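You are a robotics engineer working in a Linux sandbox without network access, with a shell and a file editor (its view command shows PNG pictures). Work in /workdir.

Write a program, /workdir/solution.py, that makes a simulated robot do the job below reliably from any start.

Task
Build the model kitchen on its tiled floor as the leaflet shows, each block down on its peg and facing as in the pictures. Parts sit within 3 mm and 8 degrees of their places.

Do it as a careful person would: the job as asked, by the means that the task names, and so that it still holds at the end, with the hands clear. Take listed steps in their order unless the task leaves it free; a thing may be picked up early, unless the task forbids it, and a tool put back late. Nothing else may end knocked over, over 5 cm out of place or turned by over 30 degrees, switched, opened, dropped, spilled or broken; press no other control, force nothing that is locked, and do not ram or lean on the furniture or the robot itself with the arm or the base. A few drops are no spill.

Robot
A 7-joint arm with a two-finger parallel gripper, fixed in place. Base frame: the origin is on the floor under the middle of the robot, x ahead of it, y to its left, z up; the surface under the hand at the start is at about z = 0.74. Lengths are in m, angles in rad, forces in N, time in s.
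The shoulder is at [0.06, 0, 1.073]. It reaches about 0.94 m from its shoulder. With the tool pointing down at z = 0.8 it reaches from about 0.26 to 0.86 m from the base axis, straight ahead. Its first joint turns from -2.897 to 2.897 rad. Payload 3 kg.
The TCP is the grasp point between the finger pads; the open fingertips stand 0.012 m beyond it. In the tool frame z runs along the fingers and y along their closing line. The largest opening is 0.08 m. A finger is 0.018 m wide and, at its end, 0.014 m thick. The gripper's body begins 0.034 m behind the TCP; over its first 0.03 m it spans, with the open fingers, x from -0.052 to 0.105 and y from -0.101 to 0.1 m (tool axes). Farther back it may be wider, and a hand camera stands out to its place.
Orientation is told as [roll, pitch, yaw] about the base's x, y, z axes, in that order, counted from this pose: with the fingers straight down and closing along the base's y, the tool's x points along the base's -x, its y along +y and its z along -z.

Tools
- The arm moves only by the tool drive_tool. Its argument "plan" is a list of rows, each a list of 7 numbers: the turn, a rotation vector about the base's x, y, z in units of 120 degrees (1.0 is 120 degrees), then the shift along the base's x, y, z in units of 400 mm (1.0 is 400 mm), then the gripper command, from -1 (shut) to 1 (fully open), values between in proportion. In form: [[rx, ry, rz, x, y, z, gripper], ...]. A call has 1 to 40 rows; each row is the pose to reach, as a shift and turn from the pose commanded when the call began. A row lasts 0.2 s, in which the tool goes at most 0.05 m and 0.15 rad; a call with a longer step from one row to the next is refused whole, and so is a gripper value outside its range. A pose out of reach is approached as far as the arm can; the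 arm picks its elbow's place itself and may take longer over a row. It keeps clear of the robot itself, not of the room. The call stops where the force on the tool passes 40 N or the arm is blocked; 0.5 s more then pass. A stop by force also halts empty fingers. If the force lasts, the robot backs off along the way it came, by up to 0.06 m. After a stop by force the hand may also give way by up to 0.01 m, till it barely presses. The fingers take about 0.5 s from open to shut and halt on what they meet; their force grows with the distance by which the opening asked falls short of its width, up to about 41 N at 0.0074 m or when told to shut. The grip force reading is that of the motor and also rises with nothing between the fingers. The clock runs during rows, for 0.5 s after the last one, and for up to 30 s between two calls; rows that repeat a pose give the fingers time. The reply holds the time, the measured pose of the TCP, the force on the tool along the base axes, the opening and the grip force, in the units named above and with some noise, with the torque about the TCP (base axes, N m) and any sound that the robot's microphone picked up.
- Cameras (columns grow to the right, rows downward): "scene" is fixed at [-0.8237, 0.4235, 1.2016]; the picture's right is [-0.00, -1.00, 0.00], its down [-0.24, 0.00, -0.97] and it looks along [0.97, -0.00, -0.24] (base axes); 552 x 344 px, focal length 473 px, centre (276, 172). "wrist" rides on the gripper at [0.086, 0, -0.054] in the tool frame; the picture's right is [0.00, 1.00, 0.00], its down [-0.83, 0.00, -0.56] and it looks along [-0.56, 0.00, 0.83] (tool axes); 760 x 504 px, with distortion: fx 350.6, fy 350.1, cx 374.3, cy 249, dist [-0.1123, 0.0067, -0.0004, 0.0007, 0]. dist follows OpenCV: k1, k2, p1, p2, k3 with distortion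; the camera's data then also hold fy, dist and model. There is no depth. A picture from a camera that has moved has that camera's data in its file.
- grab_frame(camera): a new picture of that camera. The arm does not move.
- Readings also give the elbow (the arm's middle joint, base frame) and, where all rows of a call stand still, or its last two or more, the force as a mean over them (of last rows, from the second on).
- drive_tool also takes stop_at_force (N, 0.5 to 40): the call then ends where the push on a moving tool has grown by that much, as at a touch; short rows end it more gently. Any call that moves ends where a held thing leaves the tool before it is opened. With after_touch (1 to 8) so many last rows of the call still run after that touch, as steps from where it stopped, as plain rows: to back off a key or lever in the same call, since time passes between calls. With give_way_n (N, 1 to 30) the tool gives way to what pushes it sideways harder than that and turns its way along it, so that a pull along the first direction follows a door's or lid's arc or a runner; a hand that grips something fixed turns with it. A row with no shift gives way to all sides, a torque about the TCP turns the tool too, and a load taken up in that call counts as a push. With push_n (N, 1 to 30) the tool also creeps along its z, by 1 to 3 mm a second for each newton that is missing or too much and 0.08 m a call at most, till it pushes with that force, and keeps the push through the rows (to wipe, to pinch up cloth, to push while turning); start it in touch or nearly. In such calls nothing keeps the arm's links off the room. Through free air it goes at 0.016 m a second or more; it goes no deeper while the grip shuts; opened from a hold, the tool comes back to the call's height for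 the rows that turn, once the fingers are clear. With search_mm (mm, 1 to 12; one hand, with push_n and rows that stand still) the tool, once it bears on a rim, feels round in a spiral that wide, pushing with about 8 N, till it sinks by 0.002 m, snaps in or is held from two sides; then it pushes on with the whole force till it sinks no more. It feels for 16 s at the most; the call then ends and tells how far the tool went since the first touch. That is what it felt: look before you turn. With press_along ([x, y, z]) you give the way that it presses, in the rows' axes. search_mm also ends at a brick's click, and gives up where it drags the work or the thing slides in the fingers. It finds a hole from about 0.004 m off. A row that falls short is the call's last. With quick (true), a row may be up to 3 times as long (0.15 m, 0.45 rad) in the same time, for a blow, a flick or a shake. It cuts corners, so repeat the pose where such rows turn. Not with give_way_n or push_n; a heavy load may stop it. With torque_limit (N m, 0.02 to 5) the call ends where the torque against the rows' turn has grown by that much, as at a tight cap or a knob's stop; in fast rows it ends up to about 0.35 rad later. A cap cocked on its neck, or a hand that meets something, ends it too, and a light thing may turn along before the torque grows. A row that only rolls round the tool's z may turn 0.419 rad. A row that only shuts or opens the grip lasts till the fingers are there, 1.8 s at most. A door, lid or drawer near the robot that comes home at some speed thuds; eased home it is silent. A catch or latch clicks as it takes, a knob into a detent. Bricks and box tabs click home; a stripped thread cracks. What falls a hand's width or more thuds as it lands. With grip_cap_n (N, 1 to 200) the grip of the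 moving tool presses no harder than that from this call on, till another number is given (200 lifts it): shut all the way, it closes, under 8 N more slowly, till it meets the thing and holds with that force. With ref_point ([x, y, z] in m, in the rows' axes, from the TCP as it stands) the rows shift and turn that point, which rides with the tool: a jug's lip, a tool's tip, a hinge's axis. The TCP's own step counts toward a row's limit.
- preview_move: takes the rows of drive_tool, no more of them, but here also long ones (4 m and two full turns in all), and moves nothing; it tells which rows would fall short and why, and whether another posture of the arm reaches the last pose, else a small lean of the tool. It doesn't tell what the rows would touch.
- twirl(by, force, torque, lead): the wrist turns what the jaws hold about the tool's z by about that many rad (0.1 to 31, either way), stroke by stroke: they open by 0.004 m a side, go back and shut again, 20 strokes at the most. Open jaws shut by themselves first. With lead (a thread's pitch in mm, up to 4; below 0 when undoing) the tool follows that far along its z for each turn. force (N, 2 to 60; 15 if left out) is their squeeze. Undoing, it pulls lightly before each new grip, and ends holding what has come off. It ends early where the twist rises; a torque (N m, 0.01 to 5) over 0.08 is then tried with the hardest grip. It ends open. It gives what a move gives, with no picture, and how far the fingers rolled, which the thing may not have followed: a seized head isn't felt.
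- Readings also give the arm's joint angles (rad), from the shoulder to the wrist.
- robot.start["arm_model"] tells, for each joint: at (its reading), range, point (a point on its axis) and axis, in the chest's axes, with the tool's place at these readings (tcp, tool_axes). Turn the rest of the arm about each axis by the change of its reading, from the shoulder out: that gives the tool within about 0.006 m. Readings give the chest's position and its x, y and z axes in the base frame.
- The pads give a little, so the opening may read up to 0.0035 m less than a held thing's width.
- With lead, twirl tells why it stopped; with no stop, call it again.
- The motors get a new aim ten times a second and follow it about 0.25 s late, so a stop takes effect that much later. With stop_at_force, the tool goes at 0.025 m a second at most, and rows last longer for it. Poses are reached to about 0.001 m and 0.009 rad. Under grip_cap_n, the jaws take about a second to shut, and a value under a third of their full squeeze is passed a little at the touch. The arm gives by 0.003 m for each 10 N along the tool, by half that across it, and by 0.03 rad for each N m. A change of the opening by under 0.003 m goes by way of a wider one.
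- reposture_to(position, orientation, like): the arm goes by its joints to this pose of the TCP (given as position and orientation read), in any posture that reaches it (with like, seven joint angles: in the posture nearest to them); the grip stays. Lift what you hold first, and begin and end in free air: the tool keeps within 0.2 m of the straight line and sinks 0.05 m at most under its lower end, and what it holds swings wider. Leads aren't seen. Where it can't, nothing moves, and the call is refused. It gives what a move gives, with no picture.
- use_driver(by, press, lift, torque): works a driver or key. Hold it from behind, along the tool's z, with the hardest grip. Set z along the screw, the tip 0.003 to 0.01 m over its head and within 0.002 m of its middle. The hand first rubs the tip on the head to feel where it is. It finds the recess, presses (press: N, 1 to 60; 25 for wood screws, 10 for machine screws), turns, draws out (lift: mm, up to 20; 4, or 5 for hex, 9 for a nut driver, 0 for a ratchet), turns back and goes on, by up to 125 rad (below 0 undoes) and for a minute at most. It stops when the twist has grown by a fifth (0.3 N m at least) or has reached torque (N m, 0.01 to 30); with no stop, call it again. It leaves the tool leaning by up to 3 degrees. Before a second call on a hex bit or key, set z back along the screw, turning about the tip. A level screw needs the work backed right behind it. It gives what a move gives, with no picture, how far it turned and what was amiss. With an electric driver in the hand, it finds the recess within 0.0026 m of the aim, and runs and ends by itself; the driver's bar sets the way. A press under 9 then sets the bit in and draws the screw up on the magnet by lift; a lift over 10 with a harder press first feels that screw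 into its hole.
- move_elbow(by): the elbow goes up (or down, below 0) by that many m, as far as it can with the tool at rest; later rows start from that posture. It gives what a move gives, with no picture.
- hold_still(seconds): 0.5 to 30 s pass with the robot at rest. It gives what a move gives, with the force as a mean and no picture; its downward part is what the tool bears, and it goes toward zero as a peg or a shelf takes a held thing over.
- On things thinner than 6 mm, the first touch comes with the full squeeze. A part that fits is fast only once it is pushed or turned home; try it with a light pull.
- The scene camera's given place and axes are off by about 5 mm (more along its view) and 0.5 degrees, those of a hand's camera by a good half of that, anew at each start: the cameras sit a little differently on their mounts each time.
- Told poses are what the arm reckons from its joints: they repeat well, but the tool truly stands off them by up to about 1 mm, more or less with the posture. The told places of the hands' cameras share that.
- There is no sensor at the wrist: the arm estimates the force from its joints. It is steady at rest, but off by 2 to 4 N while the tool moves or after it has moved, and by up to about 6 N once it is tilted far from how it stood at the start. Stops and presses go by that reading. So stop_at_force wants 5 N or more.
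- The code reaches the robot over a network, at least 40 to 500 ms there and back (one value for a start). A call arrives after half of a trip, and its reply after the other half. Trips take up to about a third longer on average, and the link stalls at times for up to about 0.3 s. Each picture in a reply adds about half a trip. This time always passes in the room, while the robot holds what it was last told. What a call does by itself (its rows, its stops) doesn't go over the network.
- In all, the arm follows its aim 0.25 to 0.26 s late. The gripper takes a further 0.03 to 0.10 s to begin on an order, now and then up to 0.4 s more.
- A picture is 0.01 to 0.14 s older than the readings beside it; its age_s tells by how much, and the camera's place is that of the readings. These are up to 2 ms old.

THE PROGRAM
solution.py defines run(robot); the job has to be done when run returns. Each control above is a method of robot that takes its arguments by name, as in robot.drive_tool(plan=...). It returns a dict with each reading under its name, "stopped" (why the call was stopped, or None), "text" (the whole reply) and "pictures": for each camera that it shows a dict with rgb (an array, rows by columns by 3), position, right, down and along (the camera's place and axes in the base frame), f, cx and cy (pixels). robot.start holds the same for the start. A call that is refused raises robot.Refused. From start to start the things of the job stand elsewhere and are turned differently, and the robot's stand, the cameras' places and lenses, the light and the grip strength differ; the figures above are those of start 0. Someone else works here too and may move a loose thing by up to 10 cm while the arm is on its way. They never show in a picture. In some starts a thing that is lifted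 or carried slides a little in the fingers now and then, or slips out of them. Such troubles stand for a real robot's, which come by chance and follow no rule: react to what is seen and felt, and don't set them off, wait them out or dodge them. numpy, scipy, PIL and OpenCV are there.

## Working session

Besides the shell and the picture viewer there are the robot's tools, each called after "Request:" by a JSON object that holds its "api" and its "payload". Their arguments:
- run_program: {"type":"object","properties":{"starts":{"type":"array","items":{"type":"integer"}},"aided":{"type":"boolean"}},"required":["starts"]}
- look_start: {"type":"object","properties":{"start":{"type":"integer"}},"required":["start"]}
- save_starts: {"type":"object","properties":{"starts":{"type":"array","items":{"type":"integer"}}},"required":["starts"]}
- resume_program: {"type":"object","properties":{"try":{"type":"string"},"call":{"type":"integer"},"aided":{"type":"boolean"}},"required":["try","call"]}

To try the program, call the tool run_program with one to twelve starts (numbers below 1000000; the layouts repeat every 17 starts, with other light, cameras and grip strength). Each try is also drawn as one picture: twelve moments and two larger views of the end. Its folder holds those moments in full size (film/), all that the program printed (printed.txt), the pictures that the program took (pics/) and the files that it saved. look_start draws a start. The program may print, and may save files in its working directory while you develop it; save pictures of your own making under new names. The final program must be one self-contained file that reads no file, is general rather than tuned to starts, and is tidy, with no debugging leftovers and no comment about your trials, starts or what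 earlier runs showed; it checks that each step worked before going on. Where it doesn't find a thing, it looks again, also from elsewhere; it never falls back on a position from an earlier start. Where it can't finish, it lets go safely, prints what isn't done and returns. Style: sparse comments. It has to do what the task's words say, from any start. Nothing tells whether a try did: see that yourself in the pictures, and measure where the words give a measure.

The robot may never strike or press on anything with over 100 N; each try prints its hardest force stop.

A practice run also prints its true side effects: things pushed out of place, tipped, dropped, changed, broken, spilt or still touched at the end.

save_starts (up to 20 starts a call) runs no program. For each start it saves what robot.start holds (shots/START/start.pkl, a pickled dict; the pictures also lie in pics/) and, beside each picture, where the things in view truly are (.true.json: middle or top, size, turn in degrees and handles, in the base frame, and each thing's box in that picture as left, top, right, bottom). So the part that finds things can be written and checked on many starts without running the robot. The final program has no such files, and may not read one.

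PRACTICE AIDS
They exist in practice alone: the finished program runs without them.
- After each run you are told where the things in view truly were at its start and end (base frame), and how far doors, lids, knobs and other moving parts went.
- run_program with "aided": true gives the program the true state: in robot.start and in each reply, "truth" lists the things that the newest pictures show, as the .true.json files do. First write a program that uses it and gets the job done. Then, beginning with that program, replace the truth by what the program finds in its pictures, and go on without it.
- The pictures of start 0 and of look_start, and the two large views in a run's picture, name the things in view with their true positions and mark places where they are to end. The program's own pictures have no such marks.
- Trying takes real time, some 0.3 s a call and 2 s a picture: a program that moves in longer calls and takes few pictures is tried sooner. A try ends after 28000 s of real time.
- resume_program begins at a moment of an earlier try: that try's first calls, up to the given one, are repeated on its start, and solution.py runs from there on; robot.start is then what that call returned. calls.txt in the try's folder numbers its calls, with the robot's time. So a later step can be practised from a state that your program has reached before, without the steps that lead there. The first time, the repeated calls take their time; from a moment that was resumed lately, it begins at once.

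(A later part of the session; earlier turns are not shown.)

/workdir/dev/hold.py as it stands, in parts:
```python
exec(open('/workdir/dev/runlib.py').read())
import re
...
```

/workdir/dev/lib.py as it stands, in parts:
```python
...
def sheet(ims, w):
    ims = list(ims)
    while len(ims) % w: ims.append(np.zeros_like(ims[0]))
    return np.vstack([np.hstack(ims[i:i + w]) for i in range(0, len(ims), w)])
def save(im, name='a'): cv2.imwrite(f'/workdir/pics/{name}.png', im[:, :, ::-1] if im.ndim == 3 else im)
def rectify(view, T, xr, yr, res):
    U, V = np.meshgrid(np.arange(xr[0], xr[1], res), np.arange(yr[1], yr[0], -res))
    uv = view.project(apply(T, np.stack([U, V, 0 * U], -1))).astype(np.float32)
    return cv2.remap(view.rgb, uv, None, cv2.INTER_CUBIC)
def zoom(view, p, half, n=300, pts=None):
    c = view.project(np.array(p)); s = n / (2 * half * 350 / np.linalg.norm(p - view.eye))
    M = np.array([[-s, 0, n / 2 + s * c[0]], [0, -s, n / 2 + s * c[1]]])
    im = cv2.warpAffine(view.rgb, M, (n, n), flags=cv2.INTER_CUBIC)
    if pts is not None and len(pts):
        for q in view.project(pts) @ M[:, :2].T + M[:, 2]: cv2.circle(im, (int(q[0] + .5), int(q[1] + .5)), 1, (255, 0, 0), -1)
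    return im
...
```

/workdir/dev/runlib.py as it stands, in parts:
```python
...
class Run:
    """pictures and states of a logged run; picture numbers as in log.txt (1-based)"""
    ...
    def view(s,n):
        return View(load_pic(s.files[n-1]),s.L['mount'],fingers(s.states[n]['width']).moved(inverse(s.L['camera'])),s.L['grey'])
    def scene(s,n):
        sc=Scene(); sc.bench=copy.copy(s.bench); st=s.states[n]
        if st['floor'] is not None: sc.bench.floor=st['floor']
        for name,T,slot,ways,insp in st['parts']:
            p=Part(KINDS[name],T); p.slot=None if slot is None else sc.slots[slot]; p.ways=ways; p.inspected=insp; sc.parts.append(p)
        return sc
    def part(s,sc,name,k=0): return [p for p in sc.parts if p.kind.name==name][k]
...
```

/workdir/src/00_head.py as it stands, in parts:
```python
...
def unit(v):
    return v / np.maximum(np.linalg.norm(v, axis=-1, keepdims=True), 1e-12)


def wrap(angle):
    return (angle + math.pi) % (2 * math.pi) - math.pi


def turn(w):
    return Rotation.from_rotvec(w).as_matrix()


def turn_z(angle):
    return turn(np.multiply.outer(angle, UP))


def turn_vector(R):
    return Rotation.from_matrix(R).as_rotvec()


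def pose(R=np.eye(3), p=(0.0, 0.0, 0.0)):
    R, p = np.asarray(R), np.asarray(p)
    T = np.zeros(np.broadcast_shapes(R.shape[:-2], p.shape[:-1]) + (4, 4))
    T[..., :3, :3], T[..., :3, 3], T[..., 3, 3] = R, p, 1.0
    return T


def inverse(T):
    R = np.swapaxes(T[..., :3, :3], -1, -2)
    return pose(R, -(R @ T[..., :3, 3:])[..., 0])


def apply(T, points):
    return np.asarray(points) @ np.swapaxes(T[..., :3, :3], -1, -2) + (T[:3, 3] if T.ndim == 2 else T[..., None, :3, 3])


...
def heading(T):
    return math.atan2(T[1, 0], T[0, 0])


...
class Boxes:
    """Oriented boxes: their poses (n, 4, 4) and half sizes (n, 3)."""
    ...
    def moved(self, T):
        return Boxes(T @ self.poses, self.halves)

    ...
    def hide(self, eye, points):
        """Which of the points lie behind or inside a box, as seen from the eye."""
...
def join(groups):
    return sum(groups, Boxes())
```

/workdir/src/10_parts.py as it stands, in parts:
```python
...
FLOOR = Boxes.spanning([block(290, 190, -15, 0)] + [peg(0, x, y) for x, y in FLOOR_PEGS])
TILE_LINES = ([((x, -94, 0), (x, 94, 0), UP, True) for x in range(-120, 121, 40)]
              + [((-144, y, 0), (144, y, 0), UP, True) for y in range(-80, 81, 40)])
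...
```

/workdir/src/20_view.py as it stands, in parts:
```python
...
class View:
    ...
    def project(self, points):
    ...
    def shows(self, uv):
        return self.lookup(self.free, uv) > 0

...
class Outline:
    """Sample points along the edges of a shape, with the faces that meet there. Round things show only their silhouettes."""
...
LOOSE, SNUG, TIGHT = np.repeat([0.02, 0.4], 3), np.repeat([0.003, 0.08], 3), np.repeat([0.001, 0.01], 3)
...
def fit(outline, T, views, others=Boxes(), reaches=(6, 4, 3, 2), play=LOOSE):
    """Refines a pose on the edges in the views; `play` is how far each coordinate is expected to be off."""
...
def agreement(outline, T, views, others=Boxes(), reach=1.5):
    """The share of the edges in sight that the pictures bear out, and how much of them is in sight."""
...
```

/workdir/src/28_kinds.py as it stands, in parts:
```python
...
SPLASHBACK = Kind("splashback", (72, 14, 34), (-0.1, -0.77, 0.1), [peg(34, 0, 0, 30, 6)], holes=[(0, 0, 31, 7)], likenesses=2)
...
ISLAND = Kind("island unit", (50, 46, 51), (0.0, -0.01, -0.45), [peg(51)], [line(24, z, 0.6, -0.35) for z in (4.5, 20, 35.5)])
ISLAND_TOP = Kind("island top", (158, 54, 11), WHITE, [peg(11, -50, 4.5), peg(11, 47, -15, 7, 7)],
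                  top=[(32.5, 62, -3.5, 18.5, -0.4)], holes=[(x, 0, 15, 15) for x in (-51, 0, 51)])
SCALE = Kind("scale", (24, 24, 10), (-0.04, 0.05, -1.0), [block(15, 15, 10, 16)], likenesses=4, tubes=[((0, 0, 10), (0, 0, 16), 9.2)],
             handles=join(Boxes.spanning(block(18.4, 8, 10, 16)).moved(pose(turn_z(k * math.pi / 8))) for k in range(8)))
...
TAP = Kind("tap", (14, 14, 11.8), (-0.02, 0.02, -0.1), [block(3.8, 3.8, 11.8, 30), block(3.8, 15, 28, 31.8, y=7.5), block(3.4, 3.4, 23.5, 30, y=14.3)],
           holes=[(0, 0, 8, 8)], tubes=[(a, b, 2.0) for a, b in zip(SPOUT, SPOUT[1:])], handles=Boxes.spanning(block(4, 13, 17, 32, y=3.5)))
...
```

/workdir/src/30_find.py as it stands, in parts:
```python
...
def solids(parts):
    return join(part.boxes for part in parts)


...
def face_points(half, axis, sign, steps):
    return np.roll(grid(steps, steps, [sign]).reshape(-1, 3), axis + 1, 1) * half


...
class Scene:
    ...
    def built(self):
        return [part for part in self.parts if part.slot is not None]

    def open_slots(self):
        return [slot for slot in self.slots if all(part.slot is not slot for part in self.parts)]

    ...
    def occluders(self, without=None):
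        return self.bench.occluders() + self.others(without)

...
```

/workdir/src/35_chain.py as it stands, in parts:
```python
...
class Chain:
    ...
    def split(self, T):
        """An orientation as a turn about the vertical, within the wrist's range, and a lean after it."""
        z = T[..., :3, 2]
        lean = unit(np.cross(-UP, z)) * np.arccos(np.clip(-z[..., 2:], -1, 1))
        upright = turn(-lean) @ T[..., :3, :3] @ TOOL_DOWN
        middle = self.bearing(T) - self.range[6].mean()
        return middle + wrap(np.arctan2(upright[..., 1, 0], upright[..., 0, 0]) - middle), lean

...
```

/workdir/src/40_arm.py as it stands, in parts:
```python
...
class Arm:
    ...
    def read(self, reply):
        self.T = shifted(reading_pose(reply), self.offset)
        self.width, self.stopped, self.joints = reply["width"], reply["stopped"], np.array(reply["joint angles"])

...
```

Request:
{"api": "run_program", "payload": {"starts": [35,37,44,45,40,41,42,47]}}

```text
start 35: the program ran to its end; ended at 1423 s after 658 calls; force stops 0; side effects: none; picture: runs/015_start35/film.png
truly, at the start (base frame, m): model floor middle [0.505, 0.333, 0.76], turned -46.0 degrees; wide drawer block middle [0.307, 0.477, 0.779], turned 6.0 degrees; hob worktop block middle [0.181, 0.635, 0.758], turned 47.0 degrees; splashback block middle [0.551, 0.537, 0.77], turned -64.0 degrees; cooker hood block middle [0.227, 0.424, 0.772], turned -112.0 degrees; low drawer block middle [0.49, 0.671, 0.764], turned 26.0 degrees; double oven block middle [0.131, 0.572, 0.788], turned 96.0 degrees; top cupboard block middle [0.234, 0.604, 0.772], turned -152.0 degrees; tall larder block middle [0.861, 0.336, 0.813], turned -83.0 degrees; low drawer block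 middle [0.236, 0.73, 0.765], turned 12.0 degrees; coffee machine block middle [0.325, 0.769, 0.788], turned -151.0 degrees; top cupboard block middle [0.413, 0.579, 0.772], turned -144.0 degrees; tall larder block middle [0.708, 0.123, 0.823], turned 148.0 degrees; tall fridge block middle [0.652, 0.176, 0.823], turned 140.0 degrees; island unit block middle [0.749, 0.039, 0.778], turned -53.0 degrees; island unit block middle [0.686, -0.008, 0.778], turned 85.0 degrees
truly, at the end (base frame, m): model floor middle [0.505, 0.333, 0.76], turned -46.0 degrees; wide drawer block middle [0.564, 0.361, 0.794], turned -46.0 degrees; hob worktop block middle [0.564, 0.362, 0.825], turned -45.0 degrees; splashback block middle [0.574, 0.371, 0.847], turned 135.0 degrees; cooker hood block middle [0.571, 0.368, 0.886], turned -45.0 degrees; low drawer block middle [0.524, 0.402, 0.784], turned -46.0 degrees; double oven block middle [0.524, 0.402, 0.836], turned -46.0 degrees; top cupboard block middle [0.604, 0.321, 0.89], turned -46.0 degrees; tall larder block middle [0.466, 0.461, 0.838], turned -46.0 degrees; low drawer block middle [0.604, 0.321, 0.784], turned -46.0 degrees; coffee machine block middle [0.604, 0.32, 0.836], turned -46.0 degrees; top cupboard block middle [0.524, 0.401, 0.89], turned -46.0 degrees; tall larder block middle [0.632, 0.291, 0.838], turned -46.0 degrees; tall fridge block middle [0.495, 0.432, 0.838], turned -46.0 degrees; island unit block middle [0.448, 0.32, 0.793], turned -46.0 degrees; island unit block middle [0.413, 0.356, 0.793], turned -46.0 degrees
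The kitchen is built.
t=1423 cpu=195 pics=157 open=0

start 37: the program ran to its end; ended at 260 s after 84 calls; force stops 0; side effects: none; picture: runs/015_start37/film.png
truly, at the start (base frame, m): model floor middle [0.402, 0.232, 0.76], turned -45.0 degrees; wide drawer block middle [0.12, 0.311, 0.773], turned -45.0 degrees; hob worktop block middle [0.086, 0.458, 0.758], turned -170.0 degrees; splashback block middle [0.163, 0.438, 0.77], turned 42.0 degrees; cooker hood block middle [0.173, 0.693, 0.751], turned 64.0 degrees; low drawer block middle [0.324, 0.641, 0.759], turned 155.0 degrees; double oven block middle [0.385, 0.584, 0.778], turned -180.0 degrees; top cupboard block middle [0.157, 0.503, 0.772], turned 104.0 degrees; tall larder block middle [0.711, 0.237, 0.813], turned -133.0 degrees; low drawer block middle [0.221, 0.357, 0.769], turned 67.0 degrees; coffee machine block middle [0.105, 0.646, 0.76], turned -27.0 degrees; top cupboard block middle [0.319, 0.448, 0.772], turned 137.0 degrees; tall larder block middle [0.84, 0.122, 0.813], turned 0.0 degrees; tall fridge block middle [0.73, 0.04, 0.823], turned -59.0 degrees; island unit block middle [0.629, -0.096, 0.778], turned 31.0 degrees; island unit block middle [0.627, 0.248, 0.778], turned -65.0 degrees
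truly, at the end (base frame, m): model floor middle [0.402, 0.232, 0.76], turned -45.0 degrees; wide drawer block middle [0.122, 0.309, 0.773], turned -45.0 degrees; hob worktop block middle [0.086, 0.458, 0.758], turned -170.0 degrees; splashback block middle [0.163, 0.438, 0.77], turned 42.0 degrees; cooker hood block middle [0.173, 0.693, 0.751], turned 64.0 degrees; low drawer block middle [0.324, 0.641, 0.759], turned 155.0 degrees; double oven block middle [0.385, 0.584, 0.778], turned -180.0 degrees; top cupboard block middle [0.157, 0.503, 0.772], turned 104.0 degrees; tall larder block middle [0.711, 0.237, 0.813], turned -133.0 degrees; low drawer block middle [0.221, 0.357, 0.769], turned 67.0 degrees; coffee machine block middle [0.105, 0.646, 0.76], turned -27.0 degrees; top cupboard block middle [0.319, 0.448, 0.772], turned 137.0 degrees; tall larder block middle [0.84, 0.122, 0.813], turned 0.0 degrees; island unit block middle [0.627, 0.248, 0.778], turned -65.0 degrees; island unit block middle [0.589, 0.146, 0.778], turned -72.0 degrees; island worktop middle [0.55, 0.028, 0.758], turned -75.0 degrees
Stopped: it found no way there; nothing moved. Not in place: wide drawer, low drawer, low drawer, hob, splashback, hood, oven, coffee machine, cupboard, cupboard, fridge, larder, larder, island unit, island unit, island unit, island top, tap, scale.
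t=260 cpu=110 pics=27 open=19

start 44: the program ran to its end; ended at 1688 s after 800 calls; force stops 0; side effects: none; picture: runs/015_start44/film.png
truly, at the start (base frame, m): model floor middle [0.472, 0.303, 0.76], turned -45.0 degrees; wide drawer block middle [0.245, 0.366, 0.779], turned -11.0 degrees; hob worktop block middle [0.289, 0.572, 0.758], turned 169.0 degrees; splashback block middle [0.108, 0.559, 0.77], turned 103.0 degrees; cooker hood block middle [0.271, 0.754, 0.773], turned -1.0 degrees; low drawer block middle [0.437, 0.535, 0.769], turned -139.0 degrees; double oven block middle [0.445, 0.645, 0.778], turned -127.0 degrees; top cupboard block middle [0.513, 0.564, 0.769], turned 147.0 degrees; tall larder block middle [0.78, 0.38, 0.813], turned -42.0 degrees; low drawer block middle [0.197, 0.639, 0.769], turned 165.0 degrees; coffee machine block middle [0.378, 0.75, 0.778], turned 173.0 degrees; top cupboard block middle [0.325, 0.443, 0.772], turned -163.0 degrees; tall larder block middle [0.751, 0.191, 0.823], turned 45.0 degrees; tall fridge block middle [0.835, 0.221, 0.823], turned -154.0 degrees; island unit block middle [0.875, 0.044, 0.774], turned -133.0 degrees; island unit block middle [0.644, 0.173, 0.778], turned -1.0 degrees
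truly, at the end (base frame, m): model floor middle [0.472, 0.303, 0.76], turned -45.0 degrees; wide drawer block middle [0.531, 0.332, 0.794], turned -45.0 degrees; hob worktop block middle [0.532, 0.332, 0.825], turned -46.0 degrees; splashback block middle [0.54, 0.341, 0.847], turned -46.0 degrees; cooker hood block middle [0.538, 0.338, 0.886], turned -46.0 degrees; low drawer block middle [0.49, 0.372, 0.784], turned -45.0 degrees; double oven block middle [0.491, 0.373, 0.836], turned -46.0 degrees; top cupboard block middle [0.572, 0.292, 0.89], turned -46.0 degrees; tall larder block middle [0.433, 0.43, 0.838], turned -45.0 degrees; low drawer block middle [0.571, 0.292, 0.784], turned -45.0 degrees; coffee machine block middle [0.571, 0.292, 0.836], turned -46.0 degrees; top cupboard block middle [0.491, 0.373, 0.89], turned -48.0 degrees; tall larder block middle [0.6, 0.263, 0.838], turned -46.0 degrees; tall fridge block middle [0.461, 0.401, 0.838], turned -45.0 degrees; island unit block middle [0.452, 0.253, 0.793], turned -46.0 degrees; island unit block middle [0.38, 0.325, 0.793], turned -45.0 degrees
Trying again: the island top could not be reached.
Trying again: the hood does not sit right.
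Trying again: the fridge slipped out of the fingers.
Trying again: the fridge did not stay in its place.
Trying again: the arm did not get where it was sent.
The kitchen is built.
t=1688 cpu=227 pics=202 open=0

start 45: the program ran to its end; ended at 1409 s after 614 calls; force stops 0; side effects: none; picture: runs/015_start45/film.png
truly, at the start (base frame, m): model floor middle [0.402, 0.444, 0.76], turned -45.0 degrees; wide drawer block middle [0.219, 0.54, 0.779], turned 59.0 degrees; hob worktop block middle [0.151, 0.683, 0.758], turned -152.0 degrees; splashback block middle [0.29, 0.352, 0.76], turned -46.0 degrees; cooker hood block middle [0.024, 0.605, 0.765], turned 134.0 degrees; low drawer block middle [0.247, 0.638, 0.769], turned -20.0 degrees; double oven block middle [0.496, 0.589, 0.788], turned 177.0 degrees; top cupboard block middle [0.115, 0.762, 0.772], turned -119.0 degrees; tall larder block middle [0.741, 0.478, 0.81], turned -41.0 degrees; low drawer block middle [0.187, 0.788, 0.769], turned -23.0 degrees; coffee machine block middle [0.06, 0.716, 0.788], turned -163.0 degrees; top cupboard block middle [0.469, 0.694, 0.767], turned -72.0 degrees; tall larder block middle [0.574, 0.516, 0.823], turned 43.0 degrees; tall fridge block middle [0.885, 0.146, 0.76], turned -131.0 degrees; island unit block middle [0.652, 0.266, 0.778], turned -149.0 degrees; island unit block middle [0.802, 0.325, 0.778], turned -162.0 degrees
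truly, at the end (base frame, m): model floor middle [0.402, 0.444, 0.76], turned -45.0 degrees; wide drawer block middle [0.46, 0.474, 0.794], turned -45.0 degrees; hob worktop block middle [0.46, 0.474, 0.825], turned -45.0 degrees; splashback block middle [0.469, 0.483, 0.847], turned -45.0 degrees; cooker hood block middle [0.466, 0.48, 0.886], turned -45.0 degrees; low drawer block middle [0.42, 0.514, 0.784], turned -45.0 degrees; double oven block middle [0.42, 0.513, 0.836], turned -45.0 degrees; top cupboard block middle [0.5, 0.434, 0.89], turned -45.0 degrees; tall larder block middle [0.529, 0.404, 0.838], turned -45.0 degrees; low drawer block middle [0.5, 0.433, 0.784], turned -45.0 degrees; coffee machine block middle [0.5, 0.433, 0.836], turned -45.0 degrees; top cupboard block middle [0.42, 0.513, 0.89], turned -45.0 degrees; tall larder block middle [0.362, 0.572, 0.838], turned -45.0 degrees; tall fridge block middle [0.391, 0.543, 0.838], turned -45.0 degrees; island unit block middle [0.345, 0.43, 0.793], turned -45.0 degrees; island unit block middle [0.381, 0.394, 0.793], turned -45.0 degrees
Trying again: the coffee machine is not where it was.
Trying again: the scale lies otherwise than it seemed.
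The kitchen is built.
t=1408 cpu=201 pics=160 open=0

start 40: the program ran to its end; ended at 1404 s after 698 calls; force stops 0; side effects: none; picture: runs/015_start40/film.png
truly, at the start (base frame, m): model floor middle [0.42, 0.324, 0.76], turned 135.0 degrees; wide drawer block middle [0.131, 0.655, 0.779], turned -32.0 degrees; hob worktop block middle [0.088, 0.513, 0.758], turned -104.0 degrees; splashback block middle [0.448, 0.54, 0.77], turned -29.0 degrees; cooker hood block middle [0.265, 0.53, 0.775], turned 38.0 degrees; low drawer block middle [0.384, 0.59, 0.769], turned -81.0 degrees; double oven block middle [0.238, 0.446, 0.788], turned 177.0 degrees; top cupboard block middle [0.177, 0.485, 0.772], turned -96.0 degrees; tall larder block middle [0.637, 0.346, 0.823], turned 93.0 degrees; low drawer block middle [0.262, 0.779, 0.769], turned 160.0 degrees; coffee machine block middle [0.318, 0.735, 0.788], turned -44.0 degrees; top cupboard block middle [0.424, 0.659, 0.768], turned 51.0 degrees; tall larder block middle [0.618, 0.199, 0.823], turned 176.0 degrees; tall fridge block middle [0.797, 0.317, 0.813], turned -88.0 degrees; island unit block middle [0.65, 0.029, 0.778], turned -87.0 degrees; island unit block middle [0.843, 0.211, 0.778], turned -63.0 degrees
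truly, at the end (base frame, m): model floor middle [0.42, 0.324, 0.76], turned 135.0 degrees; wide drawer block middle [0.362, 0.295, 0.794], turned 135.0 degrees; hob worktop block middle [0.361, 0.294, 0.825], turned 135.0 degrees; splashback block middle [0.353, 0.285, 0.847], turned -45.0 degrees; cooker hood block middle [0.355, 0.288, 0.886], turned 135.0 degrees; low drawer block middle [0.402, 0.254, 0.784], turned 135.0 degrees; double oven block middle [0.402, 0.254, 0.836], turned 135.0 degrees; top cupboard block middle [0.403, 0.254, 0.89], turned 135.0 degrees; tall larder block middle [0.293, 0.365, 0.838], turned 134.0 degrees; low drawer block middle [0.322, 0.335, 0.784], turned 135.0 degrees; coffee machine block middle [0.322, 0.335, 0.836], turned 135.0 degrees; top cupboard block middle [0.322, 0.336, 0.89], turned 135.0 degrees; tall larder block middle [0.46, 0.196, 0.838], turned 134.0 degrees; tall fridge block middle [0.43, 0.225, 0.838], turned 134.0 degrees; island unit block middle [0.512, 0.301, 0.793], turned 135.0 degrees; island unit block middle [0.476, 0.338, 0.793], turned 135.0 degrees
Trying again: the oven slipped out of the fingers.
Trying again: the island unit slipped out of the fingers.
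Trying again: the island unit slipped out of the fingers.
Trying again: the tap slipped out of the fingers.
The kitchen is built.
t=1404 cpu=197 pics=184 open=0

start 41: the program ran to its end; ended at 1328 s after 600 calls; force stops 0; side effects: none; picture: runs/015_start41/film.png
truly, at the start (base frame, m): model floor middle [0.472, 0.303, 0.76], turned -45.0 degrees; wide drawer block middle [0.298, 0.415, 0.779], turned -145.0 degrees; hob worktop block middle [0.115, 0.511, 0.758], turned -174.0 degrees; splashback block middle [0.215, 0.696, 0.768], turned -77.0 degrees; cooker hood block middle [0.295, 0.531, 0.775], turned 170.0 degrees; low drawer block middle [0.491, 0.526, 0.769], turned 122.0 degrees; double oven block middle [0.441, 0.703, 0.76], turned 165.0 degrees; top cupboard block middle [0.315, 0.728, 0.772], turned -96.0 degrees; tall larder block middle [0.668, 0.011, 0.823], turned 75.0 degrees; low drawer block middle [0.272, 0.777, 0.759], turned -144.0 degrees; coffee machine block middle [0.378, 0.513, 0.788], turned -45.0 degrees; top cupboard block middle [0.194, 0.45, 0.772], turned -116.0 degrees; tall larder block middle [0.824, 0.04, 0.823], turned 158.0 degrees; tall fridge block middle [0.808, 0.129, 0.823], turned 141.0 degrees; island unit block middle [0.732, -0.05, 0.778], turned -60.0 degrees; island unit block middle [0.841, 0.281, 0.768], turned -100.0 degrees
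truly, at the end (base frame, m): model floor middle [0.472, 0.303, 0.76], turned -45.0 degrees; wide drawer block middle [0.531, 0.332, 0.794], turned -45.0 degrees; hob worktop block middle [0.531, 0.332, 0.825], turned -45.0 degrees; splashback block middle [0.54, 0.341, 0.847], turned 135.0 degrees; cooker hood block middle [0.538, 0.338, 0.886], turned -45.0 degrees; low drawer block middle [0.49, 0.372, 0.784], turned -45.0 degrees; double oven block middle [0.49, 0.373, 0.836], turned -45.0 degrees; top cupboard block middle [0.571, 0.291, 0.89], turned -44.0 degrees; tall larder block middle [0.433, 0.43, 0.838], turned -45.0 degrees; low drawer block middle [0.571, 0.291, 0.784], turned -45.0 degrees; coffee machine block middle [0.571, 0.291, 0.836], turned -45.0 degrees; top cupboard block middle [0.49, 0.373, 0.89], turned -45.0 degrees; tall larder block middle [0.6, 0.263, 0.838], turned -45.0 degrees; tall fridge block middle [0.461, 0.401, 0.838], turned -45.0 degrees; island unit block middle [0.452, 0.252, 0.793], turned -45.0 degrees; island unit block middle [0.416, 0.288, 0.793], turned -45.0 degrees
The kitchen is built.
t=1328 cpu=190 pics=155 open=0

start 42: the program ran to its end; ended at 1380 s after 591 calls; force stops 0; side effects: none; picture: runs/015_start42/film.png
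truly, at the start (base frame, m): model floor middle [0.402, 0.303, 0.76], turned -45.0 degrees; wide drawer block middle [0.088, 0.549, 0.779], turned 120.0 degrees; hob worktop block middle [0.223, 0.474, 0.758], turned -59.0 degrees; splashback block middle [0.07, 0.408, 0.747], turned 154.0 degrees; cooker hood block middle [0.101, 0.671, 0.771], turned 147.0 degrees; low drawer block middle [0.202, 0.297, 0.759], turned 45.0 degrees; double oven block middle [0.114, 0.744, 0.76], turned -25.0 degrees; top cupboard block middle [0.304, 0.755, 0.762], turned -73.0 degrees; tall larder block middle [0.583, 0.08, 0.823], turned -155.0 degrees; low drawer block middle [0.343, 0.545, 0.769], turned -106.0 degrees; coffee machine block middle [0.198, 0.775, 0.778], turned -108.0 degrees; top cupboard block middle [0.197, 0.388, 0.772], turned 144.0 degrees; tall larder block middle [0.675, 0.163, 0.823], turned -52.0 degrees; tall fridge block middle [0.663, -0.033, 0.823], turned 9.0 degrees; island unit block middle [0.775, 0.129, 0.778], turned -70.0 degrees; island unit block middle [0.697, 0.06, 0.778], turned 89.0 degrees
truly, at the end (base frame, m): model floor middle [0.402, 0.303, 0.76], turned -45.0 degrees; wide drawer block middle [0.46, 0.332, 0.794], turned -45.0 degrees; hob worktop block middle [0.46, 0.333, 0.825], turned -45.0 degrees; splashback block middle [0.469, 0.342, 0.847], turned 135.0 degrees; cooker hood block middle [0.466, 0.339, 0.886], turned -45.0 degrees; low drawer block middle [0.5, 0.292, 0.784], turned -45.0 degrees; double oven block middle [0.419, 0.372, 0.836], turned -45.0 degrees; top cupboard block middle [0.501, 0.293, 0.89], turned -45.0 degrees; tall larder block middle [0.529, 0.263, 0.838], turned -45.0 degrees; low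 drawer block middle [0.419, 0.372, 0.784], turned -45.0 degrees; coffee machine block middle [0.5, 0.292, 0.836], turned -45.0 degrees; top cupboard block middle [0.419, 0.372, 0.89], turned -45.0 degrees; tall larder block middle [0.362, 0.43, 0.838], turned -45.0 degrees; tall fridge block middle [0.391, 0.401, 0.838], turned -45.0 degrees; island unit block middle [0.381, 0.253, 0.793], turned -45.0 degrees; island unit block middle [0.345, 0.289, 0.793], turned -45.0 degrees
Trying again: the tap slipped out of the fingers.
The kitchen is built.
t=1379 cpu=185 pics=155 open=0

start 47: the program ran to its end; ended at 1199 s after 576 calls; force stops 0; side effects: none; picture: runs/015_start47/film.png
truly, at the start (base frame, m): model floor middle [0.435, 0.264, 0.76], turned -45.0 degrees; wide drawer block middle [0.248, 0.397, 0.779], turned -59.0 degrees; hob worktop block middle [0.211, 0.583, 0.758], turned 29.0 degrees; splashback block middle [0.294, 0.627, 0.77], turned 23.0 degrees; cooker hood block middle [0.347, 0.695, 0.765], turned -8.0 degrees; low drawer block middle [0.39, 0.497, 0.769], turned -34.0 degrees; double oven block middle [0.108, 0.657, 0.76], turned 53.0 degrees; top cupboard block middle [0.23, 0.729, 0.762], turned -128.0 degrees; tall larder block middle [0.681, 0.266, 0.823], turned 14.0 degrees; low drawer block middle [0.254, 0.492, 0.769], turned -133.0 degrees; coffee machine block middle [0.41, 0.641, 0.778], turned 10.0 degrees; top cupboard block middle [0.448, 0.467, 0.772], turned 19.0 degrees; tall larder block middle [0.528, 0.005, 0.823], turned -171.0 degrees; tall fridge block middle [0.758, 0.151, 0.823], turned 50.0 degrees; island unit block middle [0.719, 0.032, 0.778], turned 147.0 degrees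; island unit block middle [0.866, 0.19, 0.768], turned -112.0 degrees
truly, at the end (base frame, m): model floor middle [0.435, 0.264, 0.76], turned -45.0 degrees; wide drawer block middle [0.493, 0.294, 0.794], turned -45.0 degrees; hob worktop block middle [0.493, 0.294, 0.825], turned -45.0 degrees; splashback block middle [0.502, 0.302, 0.847], turned -45.0 degrees; cooker hood block middle [0.499, 0.299, 0.886], turned -45.0 degrees; low drawer block middle [0.453, 0.334, 0.784], turned -45.0 degrees; double oven block middle [0.452, 0.334, 0.836], turned -45.0 degrees; top cupboard block middle [0.533, 0.253, 0.89], turned -46.0 degrees; tall larder block middle [0.395, 0.392, 0.838], turned -45.0 degrees; low drawer block middle [0.533, 0.253, 0.784], turned -45.0 degrees; coffee machine block middle [0.533, 0.253, 0.836], turned -45.0 degrees; top cupboard block middle [0.453, 0.334, 0.89], turned -45.0 degrees; tall larder block middle [0.563, 0.225, 0.838], turned -45.0 degrees; tall fridge block middle [0.424, 0.363, 0.838], turned -45.0 degrees; island unit block middle [0.342, 0.286, 0.793], turned -45.0 degrees; island unit block middle [0.378, 0.25, 0.793], turned -45.0 degrees
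The kitchen is built.
t=1199 cpu=171 pics=150 open=0
```

```bash
cd /workdir; cp solution.py dev/solution_015.txt; ls runs/015_start35 runs/015_start35/film; tail -32 runs/015_start37/log.txt | cut -c1-230
```

```text
runs/015_start35:
calls.txt
film
film.png
log.pkl
log.txt
pics
printed.txt
solution.py

runs/015_start35/film:
00_0s.png
01_48s.png
02_78s.png
03_156s.png
04_255s.png
05_358s.png
06_453s.png
07_633s.png
08_874s.png
09_1142s.png
10_1269s.png
11_1423s.png
  60 pic 25
#     refit (-255.3,-143.2,5.4 y-0.2 t15.7) 0.7749
#     refit (-255.0,-142.9,5.8 y-0.0 t15.7) 0.7879
#     orient wide drawer [-0.  21.3 67.1 88.8]
# take <wide drawer (-255.0,-142.9,5.8 y-0.0 t15.6) riv0> grasp(w40 c1.00 at[ 0.  0. 16.] z[ 0.5   0.   -0.87] x[0.9 0.  0.5])
  61 t=196 cpu=109 n=19  [0.0861, 0.3196, 0.8359] w 0.0617 F [0.6, 1.1, -0.8] q 0.1 -0.3 1.7 2.8 -0.4 0.6 -0.2  
  62 pic 26
#     refit (-255.6,-142.4,6.3 y-0.4 t16.6) 0.8977
#     refit (-255.0,-142.9,5.9 y-0.2 t15.5) 0.7773
  63 t=197 cpu=109 n=1  [0.0883, 0.3194, 0.8326] w 0.0617 F [0.6, 2.1, 1.2] q 0.0 -0.3 1.7 2.8 -0.4 0.6 -0.2  
  64 t=200 cpu=109 n=13 {'stop_at_force': 8} [0.1148, 0.3083, 0.7892] w 0.0617 F [1.4, -0.1, 1.9] q -0.3 -0.4 2.1 2.8 -0.3 0.4 -0.3  
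  65 t=201 cpu=109 n=2 {'stop_at_force': 8} [0.1175, 0.3089, 0.7861] w 0.0617 F [0.1, 1.3, 1.2] q -0.3 -0.5 2.1 2.8 -0.3 0.4 -0.3  
  66 t=203 cpu=109 n=1  [0.118, 0.3085, 0.7862] w 0.0399 F [0.1, 0.5, 1.4] q -0.3 -0.5 2.1 2.8 -0.3 0.4 -0.3  
  67 t=204 cpu=109 n=4  [0.1177, 0.3078, 0.8114] w 0.0399 F [1.1, -0.3, -2.5] q -0.2 -0.4 1.9 2.8 -0.3 0.5 -0.3  
  68 pic 27
# check_hold  =>  share 0.72 d [-0.7  0.5 -0.2] rot [0.2 0.4 0.2]
# put (20.5,62.0,26.0 y0.0 t0.0) slot
  69 t=206 cpu=109 n=0 {'by': 0.3} [0.118, 0.3081, 0.8114] w 0.0399 F [0.4, 0.1, -1.0] q -0.4 -0.2 2.0 2.8 -0.7 0.6 -0.0  
  70 t=207 cpu=109 n=2  [0.118, 0.3083, 0.8712] w 0.0399 F [-0.5, 0.4, -0.8] q -0.4 0.3 2.0 2.8 -1.0 1.0 0.1  
  71 t=208 cpu=109 n=2  [0.1177, 0.3083, 0.9313] w 0.0399 F [1.3, -0.7, -1.4] q -0.5 0.6 2.1 2.8 -1.0 1.3 0.1  
  72 t=209 cpu=109 n=2  [0.1183, 0.3079, 0.992] w 0.0399 F [2.6, -0.3, -1.1] q -0.6 0.7 2.3 2.7 -0.9 1.5 0.0  
  73 t=210 cpu=109 n=2  [0.118, 0.3083, 1.0522] w 0.0399 F [1.6, -0.6, -2.0] q -0.6 0.8 2.4 2.6 -0.9 1.7 -0.1  
  74 t=211 cpu=109 n=2  [0.1172, 0.3084, 1.1116] w 0.0399 F [1.0, -0.1, -1.7] q -0.6 0.8 2.5 2.5 -0.8 1.8 -0.1  
  75 t=220 cpu=109 n=40 {'stop_at_force': 7} [0.1176, 0.3088, 1.0517] w 0.0399 F [0.2, -0.3, 1.6] q -0.6 0.8 2.4 2.6 -0.9 1.7 -0.1  
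  76 t=228 cpu=109 n=40 {'stop_at_force': 7} [0.117, 0.3078, 0.9926] w 0.0399 F [-0.3, 1.1, 1.8] q -0.6 0.7 2.3 2.7 -0.9 1.5 0.0  
  77 t=237 cpu=109 n=40 {'stop_at_force': 7} [0.1177, 0.3085, 0.9323] w 0.0399 F [0.4, 1.9, 1.1] q -0.5 0.6 2.1 2.8 -1.0 1.3 0.1  
  78 t=246 cpu=109 n=40 {'stop_at_force': 7} [0.1172, 0.3087, 0.8727] w 0.0399 F [1.2, 1.8, 0.0] q -0.4 0.3 1.9 2.8 -1.0 1.0 0.1  
  79 t=254 cpu=109 n=40 {'stop_at_force': 7} [0.1173, 0.3084, 0.8135] w 0.0399 F [0.1, 0.3, -0.6] q -0.3 -0.2 2.0 2.8 -0.6 0.6 -0.1  
  80 t=255 cpu=109 n=1 {'stop_at_force': 7} [0.1169, 0.3085, 0.8112] w 0.0399 F [1.6, 0.7, 0.7] q -0.3 -0.3 2.0 2.8 -0.6 0.5 -0.1  
  81 t=256 cpu=109 n=1  [0.1169, 0.3084, 0.8112] w 0.0518 F [1.8, 0.1, 1.5] q -0.3 -0.3 2.0 2.8 -0.6 0.5 -0.1  
  82 t=258 cpu=110 n=5  [0.0856, 0.3194, 0.8618] w 0.0518 F [1.8, -2.0, -0.8] q -0.2 0.2 1.8 2.8 -0.9 1.0 0.1  
  83 t=260 cpu=110 n=4  [0.0859, 0.3191, 0.9954] w 0.0518 F [2.4, 0.9, -1.1] q -0.4 0.7 2.3 2.7 -0.9 1.5 0.1  
```

View /workdir/runs/015_start44/film.png

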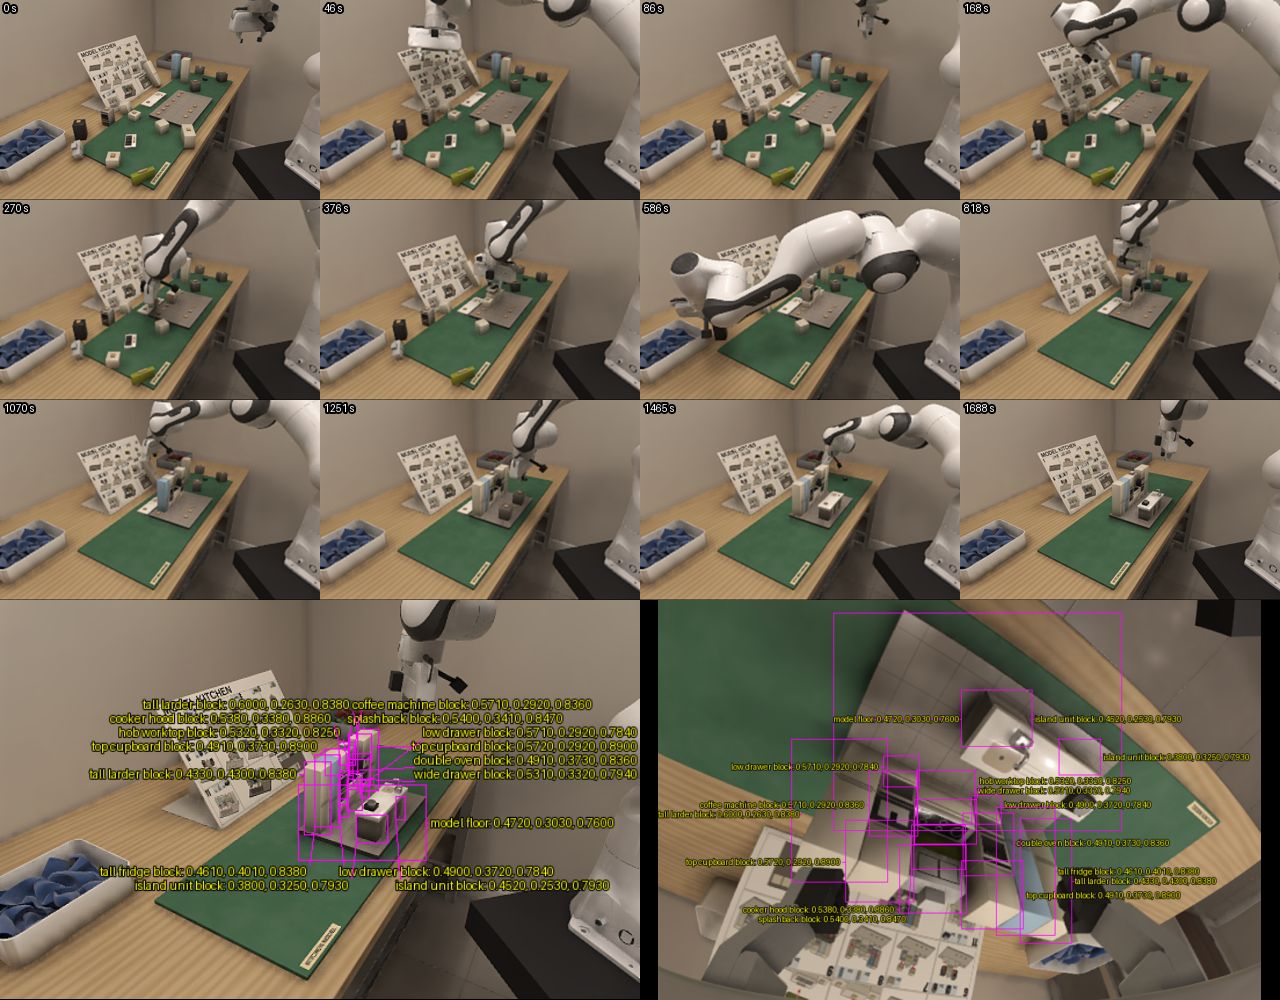

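```bash
cd /workdir; sed -n 1,50p dev/lib.py | cut -c1-220; cat > /tmp/t.py <<'E'
exec(open("dev/runlib.py").read())
ims=[]
for s in (35,41,42,40,44,45,47):
    R=Run(f'015_start{s}'); 
    # all pictures in which the splashback is built and its front is seen best
    best=[]
    for n in sorted(R.states):
        if n<25: continue
        sc=R.scene(n); ps=[p for p in sc.built() if p.kind is SPLASHBACK]
        if not ps: continue
        p=ps[0]; T=R.states[n]['T']@R.L['camera']; eye=T[:3,3]; L=apply(inverse(p.T),eye)
        if R.states[n]['held']: continue
        d=np.linalg.norm(L); c=-L[1]/d
        if unit(p.centre-eye)@T[:3,2]<.75: continue
        pts=apply(p.T,face_points(p.kind.half,1,-1,(-.8,0,.8))*(1,1.1,1))
        vis=1-sc.occluders(p).hide(eye,pts).mean()
        best.append((c/d/d*vis**2,n))
    for q,n in sorted(best)[-2:]:
        sc=R.scene(n); p=[p for p in sc.built() if p.kind is SPLASHBACK][0]
        im=zoom(R.view(n),p.centre,.05,300); cv2.putText(im,f'{s} {n}',(4,16),0,.5,(255,0,0),1); ims.append(im)
save(sheet(ims,5))
E
python3 /tmp/t.py
```

```text
import os
os.environ['OMP_NUM_THREADS']=os.environ['OPENBLAS_NUM_THREADS']='1'
import glob, json, pickle, sys, time
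for _f in sorted(glob.glob('/workdir/src/*.py')):
    exec(compile(open(_f).read(), _f, 'exec'), globals())
np.set_printoptions(precision=4, suppress=True, linewidth=170)
def load_pic(png):
    d = json.load(open(png[:-4] + '.json')); d['rgb'] = cv2.imread(png)[:, :, ::-1].copy(); return d
def run_pics(run): return [load_pic(f) for f in sorted(glob.glob(f'/workdir/runs/{run}/pics/*wrist.png'))]
def truth(s): return json.load(open(f'/workdir/shots/{s%17}/pics/000_scene.true.json'))['things']
def sheet(ims, w):
    ims = list(ims)
    while len(ims) % w: ims.append(np.zeros_like(ims[0]))
    return np.vstack([np.hstack(ims[i:i + w]) for i in range(0, len(ims), w)])
def save(im, name='a'): cv2.imwrite(f'/workdir/pics/{name}.png', im[:, :, ::-1] if im.ndim == 3 else im)
def rectify(view, T, xr, yr, res):
    U, V = np.meshgrid(np.arange(xr[0], xr[1], res), np.arange(yr[1], yr[0], -res))
    uv = view.project(apply(T, np.stack([U, V, 0 * U], -1))).astype(np.float32)
    return cv2.remap(view.rgb, uv, None, cv2.INTER_CUBIC)
def zoom(view, p, half, n=300, pts=None):
    c = view.project(np.array(p)); s = n / (2 * half * 350 / np.linalg.norm(p - view.eye))
    M = np.array([[-s, 0, n / 2 + s * c[0]], [0, -s, n / 2 + s * c[1]]])
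    im = cv2.warpAffine(view.rgb, M, (n, n), flags=cv2.INTER_CUBIC)
    if pts is not None and len(pts):
        for q in view.project(pts) @ M[:, :2].T + M[:, 2]: cv2.circle(im, (int(q[0] + .5), int(q[1] + .5)), 1, (255, 0, 0), -1)
    return im
def mount_of(x): return pose(turn(x[:3]), x[3:6])

CAMERA = pose(Rotation.from_matrix([[0, -0.8265, -0.5629], [1, 0, 0], [0, -0.5629, 0.8265]]).as_matrix(), (0.0864, 0, -0.0545))
def blind(w=.08): return fingers(w).moved(inverse(CAMERA))

def survey(s):
    d = glob.glob(f'/workdir/runs/01[12]_start{s}')[-1 if s != 18 else 0]
    if s == 18: d = '/workdir/runs/012_start18'
    log = pickle.load(open(d + '/log.pkl', 'rb'))
    log['views'] = [View(p, log['mount'], blind()) for p in run_pics(d.split('/')[-1])][-18:]
    return log
NAMES={'wide':'wide drawer','hob':'hob','splashback':'splashback','cooker':'hood','low':'low drawer','double':'oven','coffee':'coffee machine','top':'cupboard','larder':'larder','fridge':'fridge','island':'island unit'}
def kind_of(t):
    n=t['name'].split(); return NAMES.get(n[1] if n[0]=='tall' else n[0])
```

View /workdir/pics/a.png

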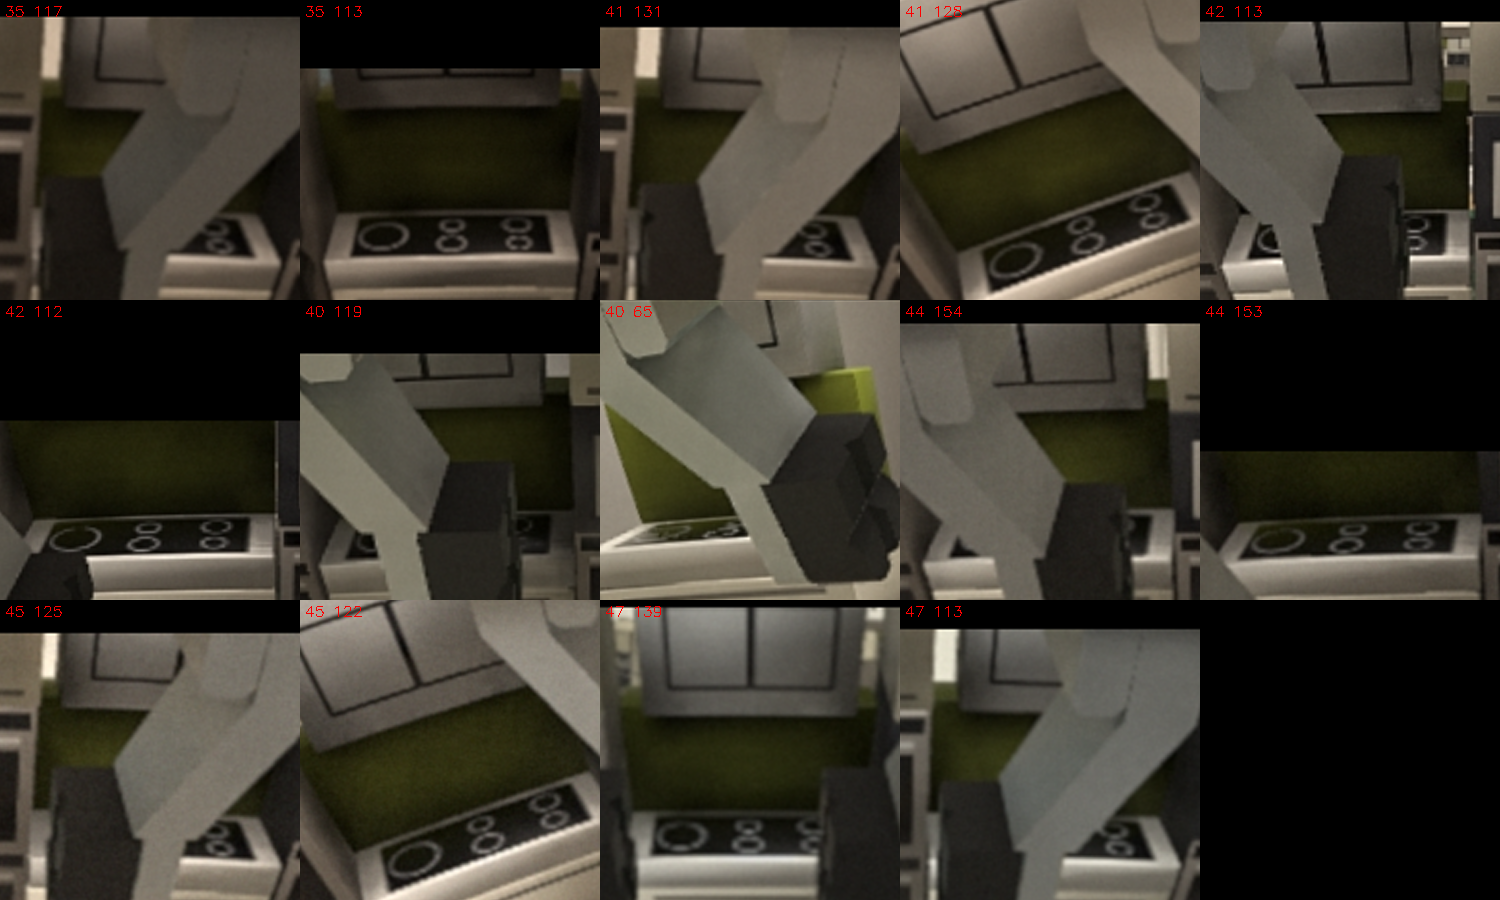

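```bash
cd /workdir; cat > /tmp/t.py <<'E'
exec(open("dev/runlib.py").read())
out={0:[],1:[]}
for s,yaw in ((35,-64),(41,-77),(40,-29),(44,103),(47,23)):
    R=Run(f'015_start{s}'); best=[]
    n0=max(n for n in R.states if n>20 and any(p[0]=='splashback' and p[2] is None for p in R.states[n]['parts']) and R.states[n]['held'] is None and not any(p[0]=='hood' and p[2] is not None for p in R.states[n]['parts']) and not (R.states.get(n-1,{}).get('held')))
    sc=R.scene(n0); p=R.part(sc,'splashback'); T=p.T
    if abs(wrap(heading(T)-math.radians(yaw)))>1.5: T=T@pose(turn_z(math.pi))
    for side in (0,1):
        F=T@pose(turn_z(side*math.pi))@pose(turn([math.pi/2,0,0]),(0,-.007,0)); c=[]
        for n in range(1,n0+1):
            v=R.view(n); L=apply(inverse(F),v.eye); d=np.linalg.norm(L)
            pts=apply(F,[(-.036,-.017,.001),(.036,.017,.001),(-.036,.017,.001),(.036,-.017,.001),(0,0,.001)])
            if v.shows(v.project(pts)).all() and L[2]/d>.3 and not sc.occluders(p).hide(v.eye,pts).any(): c.append((L[2]/d**3,n))
        for q,n in sorted(c)[-2:]:
            im=rectify(R.view(n),F,(-.04,.04),(-.021,.021),.00025)[:168,:320].astype(float)
            m=np.median(im[30:140,30:290],axis=(0,1)); im=np.uint8(np.clip(128+300*(im.sum(2,keepdims=True)/m.sum()-1),0,255)).repeat(3,2).copy()
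            cv2.putText(im,f'{s} {n} {"front" if side==0 else "back"} {q:.0f}',(4,14),0,.45,(255,0,0),1); out[side].append(im)
save(sheet(out[0]+out[1],4))
E
python3 /tmp/t.py
```

```text
(no output)
```

View /workdir/pics/a.png

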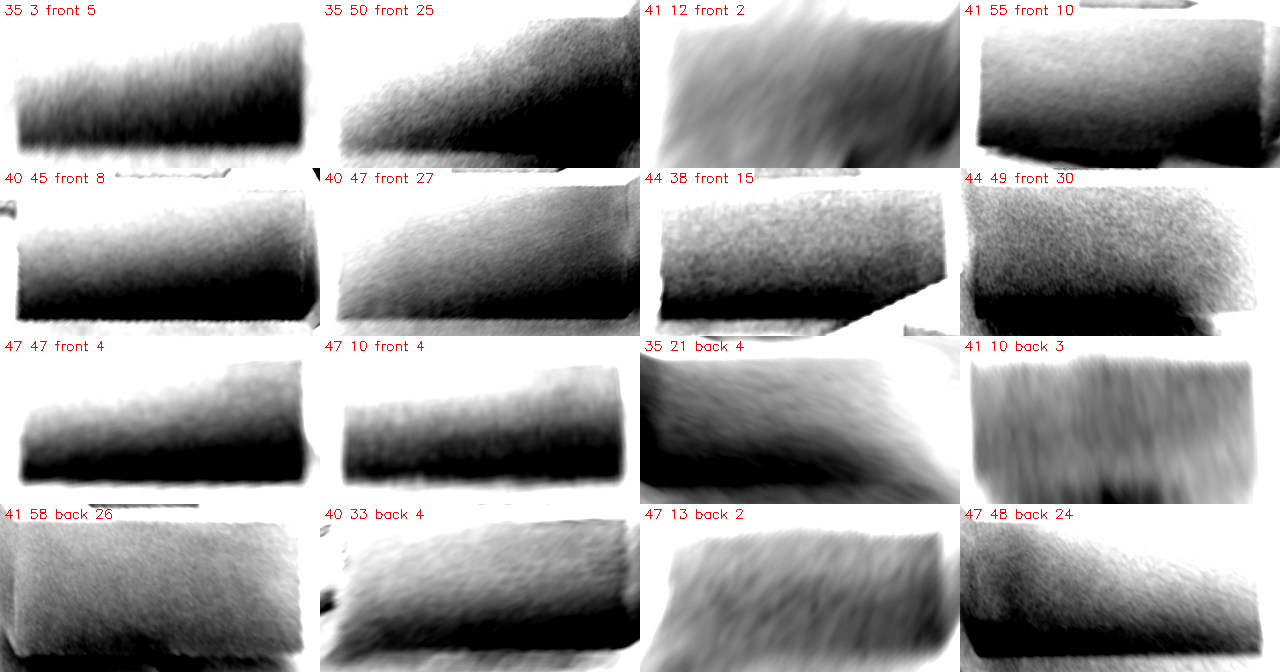

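```bash
cd /workdir; cat > dev/ends.py <<'E'
# usage: ends.py RUN...  : close-ups of the finished kitchen and offsets measured in the last pictures
exec(open("/workdir/dev/runlib.py").read())
ims=[]
for d in sorted(f for a in sys.argv[1:] for f in glob.glob(f'/workdir/runs/{a}*')):
    name=d.split('/')[-1]; R=Run(name); n=max(R.states); sc=R.scene(n)
    if sc.open_slots(): print(name,'open',len(sc.open_slots())); continue
    V=[R.view(k) for k in range(n-3,n+1)]; o=[]
    floor=fit(Outline(FLOOR+solids(sc.built()).moved(inverse(sc.bench.floor)),.003,TILE_LINES),sc.bench.floor,V[1:],Boxes(),(5,3,2),SNUG)
    for p in sc.built()[0:]:
        if p.kind in (ISLAND,ISLAND_TOP,TAP,SCALE):
            place=floor@p.slot.T; oth=sc.occluders(p)
            T=fit(p.kind.outline,place,V[1:],oth,(6,4,3,2),np.repeat([.003,.15],3)); D=inverse(place)@T
            o.append(f"{p.kind.name[-4:]} {np.linalg.norm(D[:3,3])*1000:.1f}mm {math.degrees(np.linalg.norm(turn_vector(D[:3,:3]))):.0f}d {agreement(p.kind.outline,T,V[1:],oth)[0]:.2f}")
    print(name,' | '.join(o))
    a=zoom(V[2],apply(floor,(-.03,-.05,.05)),.095,380); cv2.putText(a,name,(4,16),0,.55,(255,0,0),2); ims.append(a)
save(sheet(ims,4))
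E
python3 dev/ends.py 015
```

```text
015_start35 unit 1.7mm 5d 0.57 | unit 0.9mm 1d 0.61 | unit 0.8mm 0d 0.51 |  top 0.4mm 0d 0.68 | tap 1.1mm 3d 0.69 | cale 0.6mm 2d 0.82
015_start37 open 19
015_start40 unit 0.9mm 2d 0.80 | unit 0.9mm 1d 0.83 | unit 0.6mm 1d 0.82 |  top 0.4mm 0d 0.91 | tap 0.3mm 2d 0.79 | cale 0.5mm 1d 0.83
015_start41 unit 1.4mm 2d 0.50 | unit 1.7mm 0d 0.75 | unit 0.9mm 0d 0.66 |  top 0.7mm 0d 0.79 | tap 1.0mm 2d 0.71 | cale 0.2mm 7d 0.34
015_start42 unit 1.3mm 1d 0.65 | unit 0.9mm 1d 0.67 | unit 1.4mm 1d 0.69 |  top 0.3mm 0d 0.82 | tap 1.4mm 3d 0.75 | cale 0.6mm 1d 0.85
015_start44 unit 0.5mm 1d 0.64 | unit 0.9mm 1d 0.72 | unit 0.9mm 1d 0.65 |  top 0.4mm 1d 0.75 | tap 1.7mm 2d 0.73 | cale 0.4mm 2d 0.82
015_start45 unit 0.7mm 2d 0.45 | unit 0.5mm 1d 0.60 | unit 0.7mm 1d 0.66 |  top 0.3mm 0d 0.77 | tap 0.8mm 2d 0.71 | cale 2.9mm 14d 0.46
015_start47 unit 0.8mm 2d 0.45 | unit 0.3mm 1d 0.65 | unit 0.4mm 1d 0.61 |  top 0.4mm 0d 0.72 | tap 1.1mm 3d 0.66 | cale 0.5mm 1d 0.85
```

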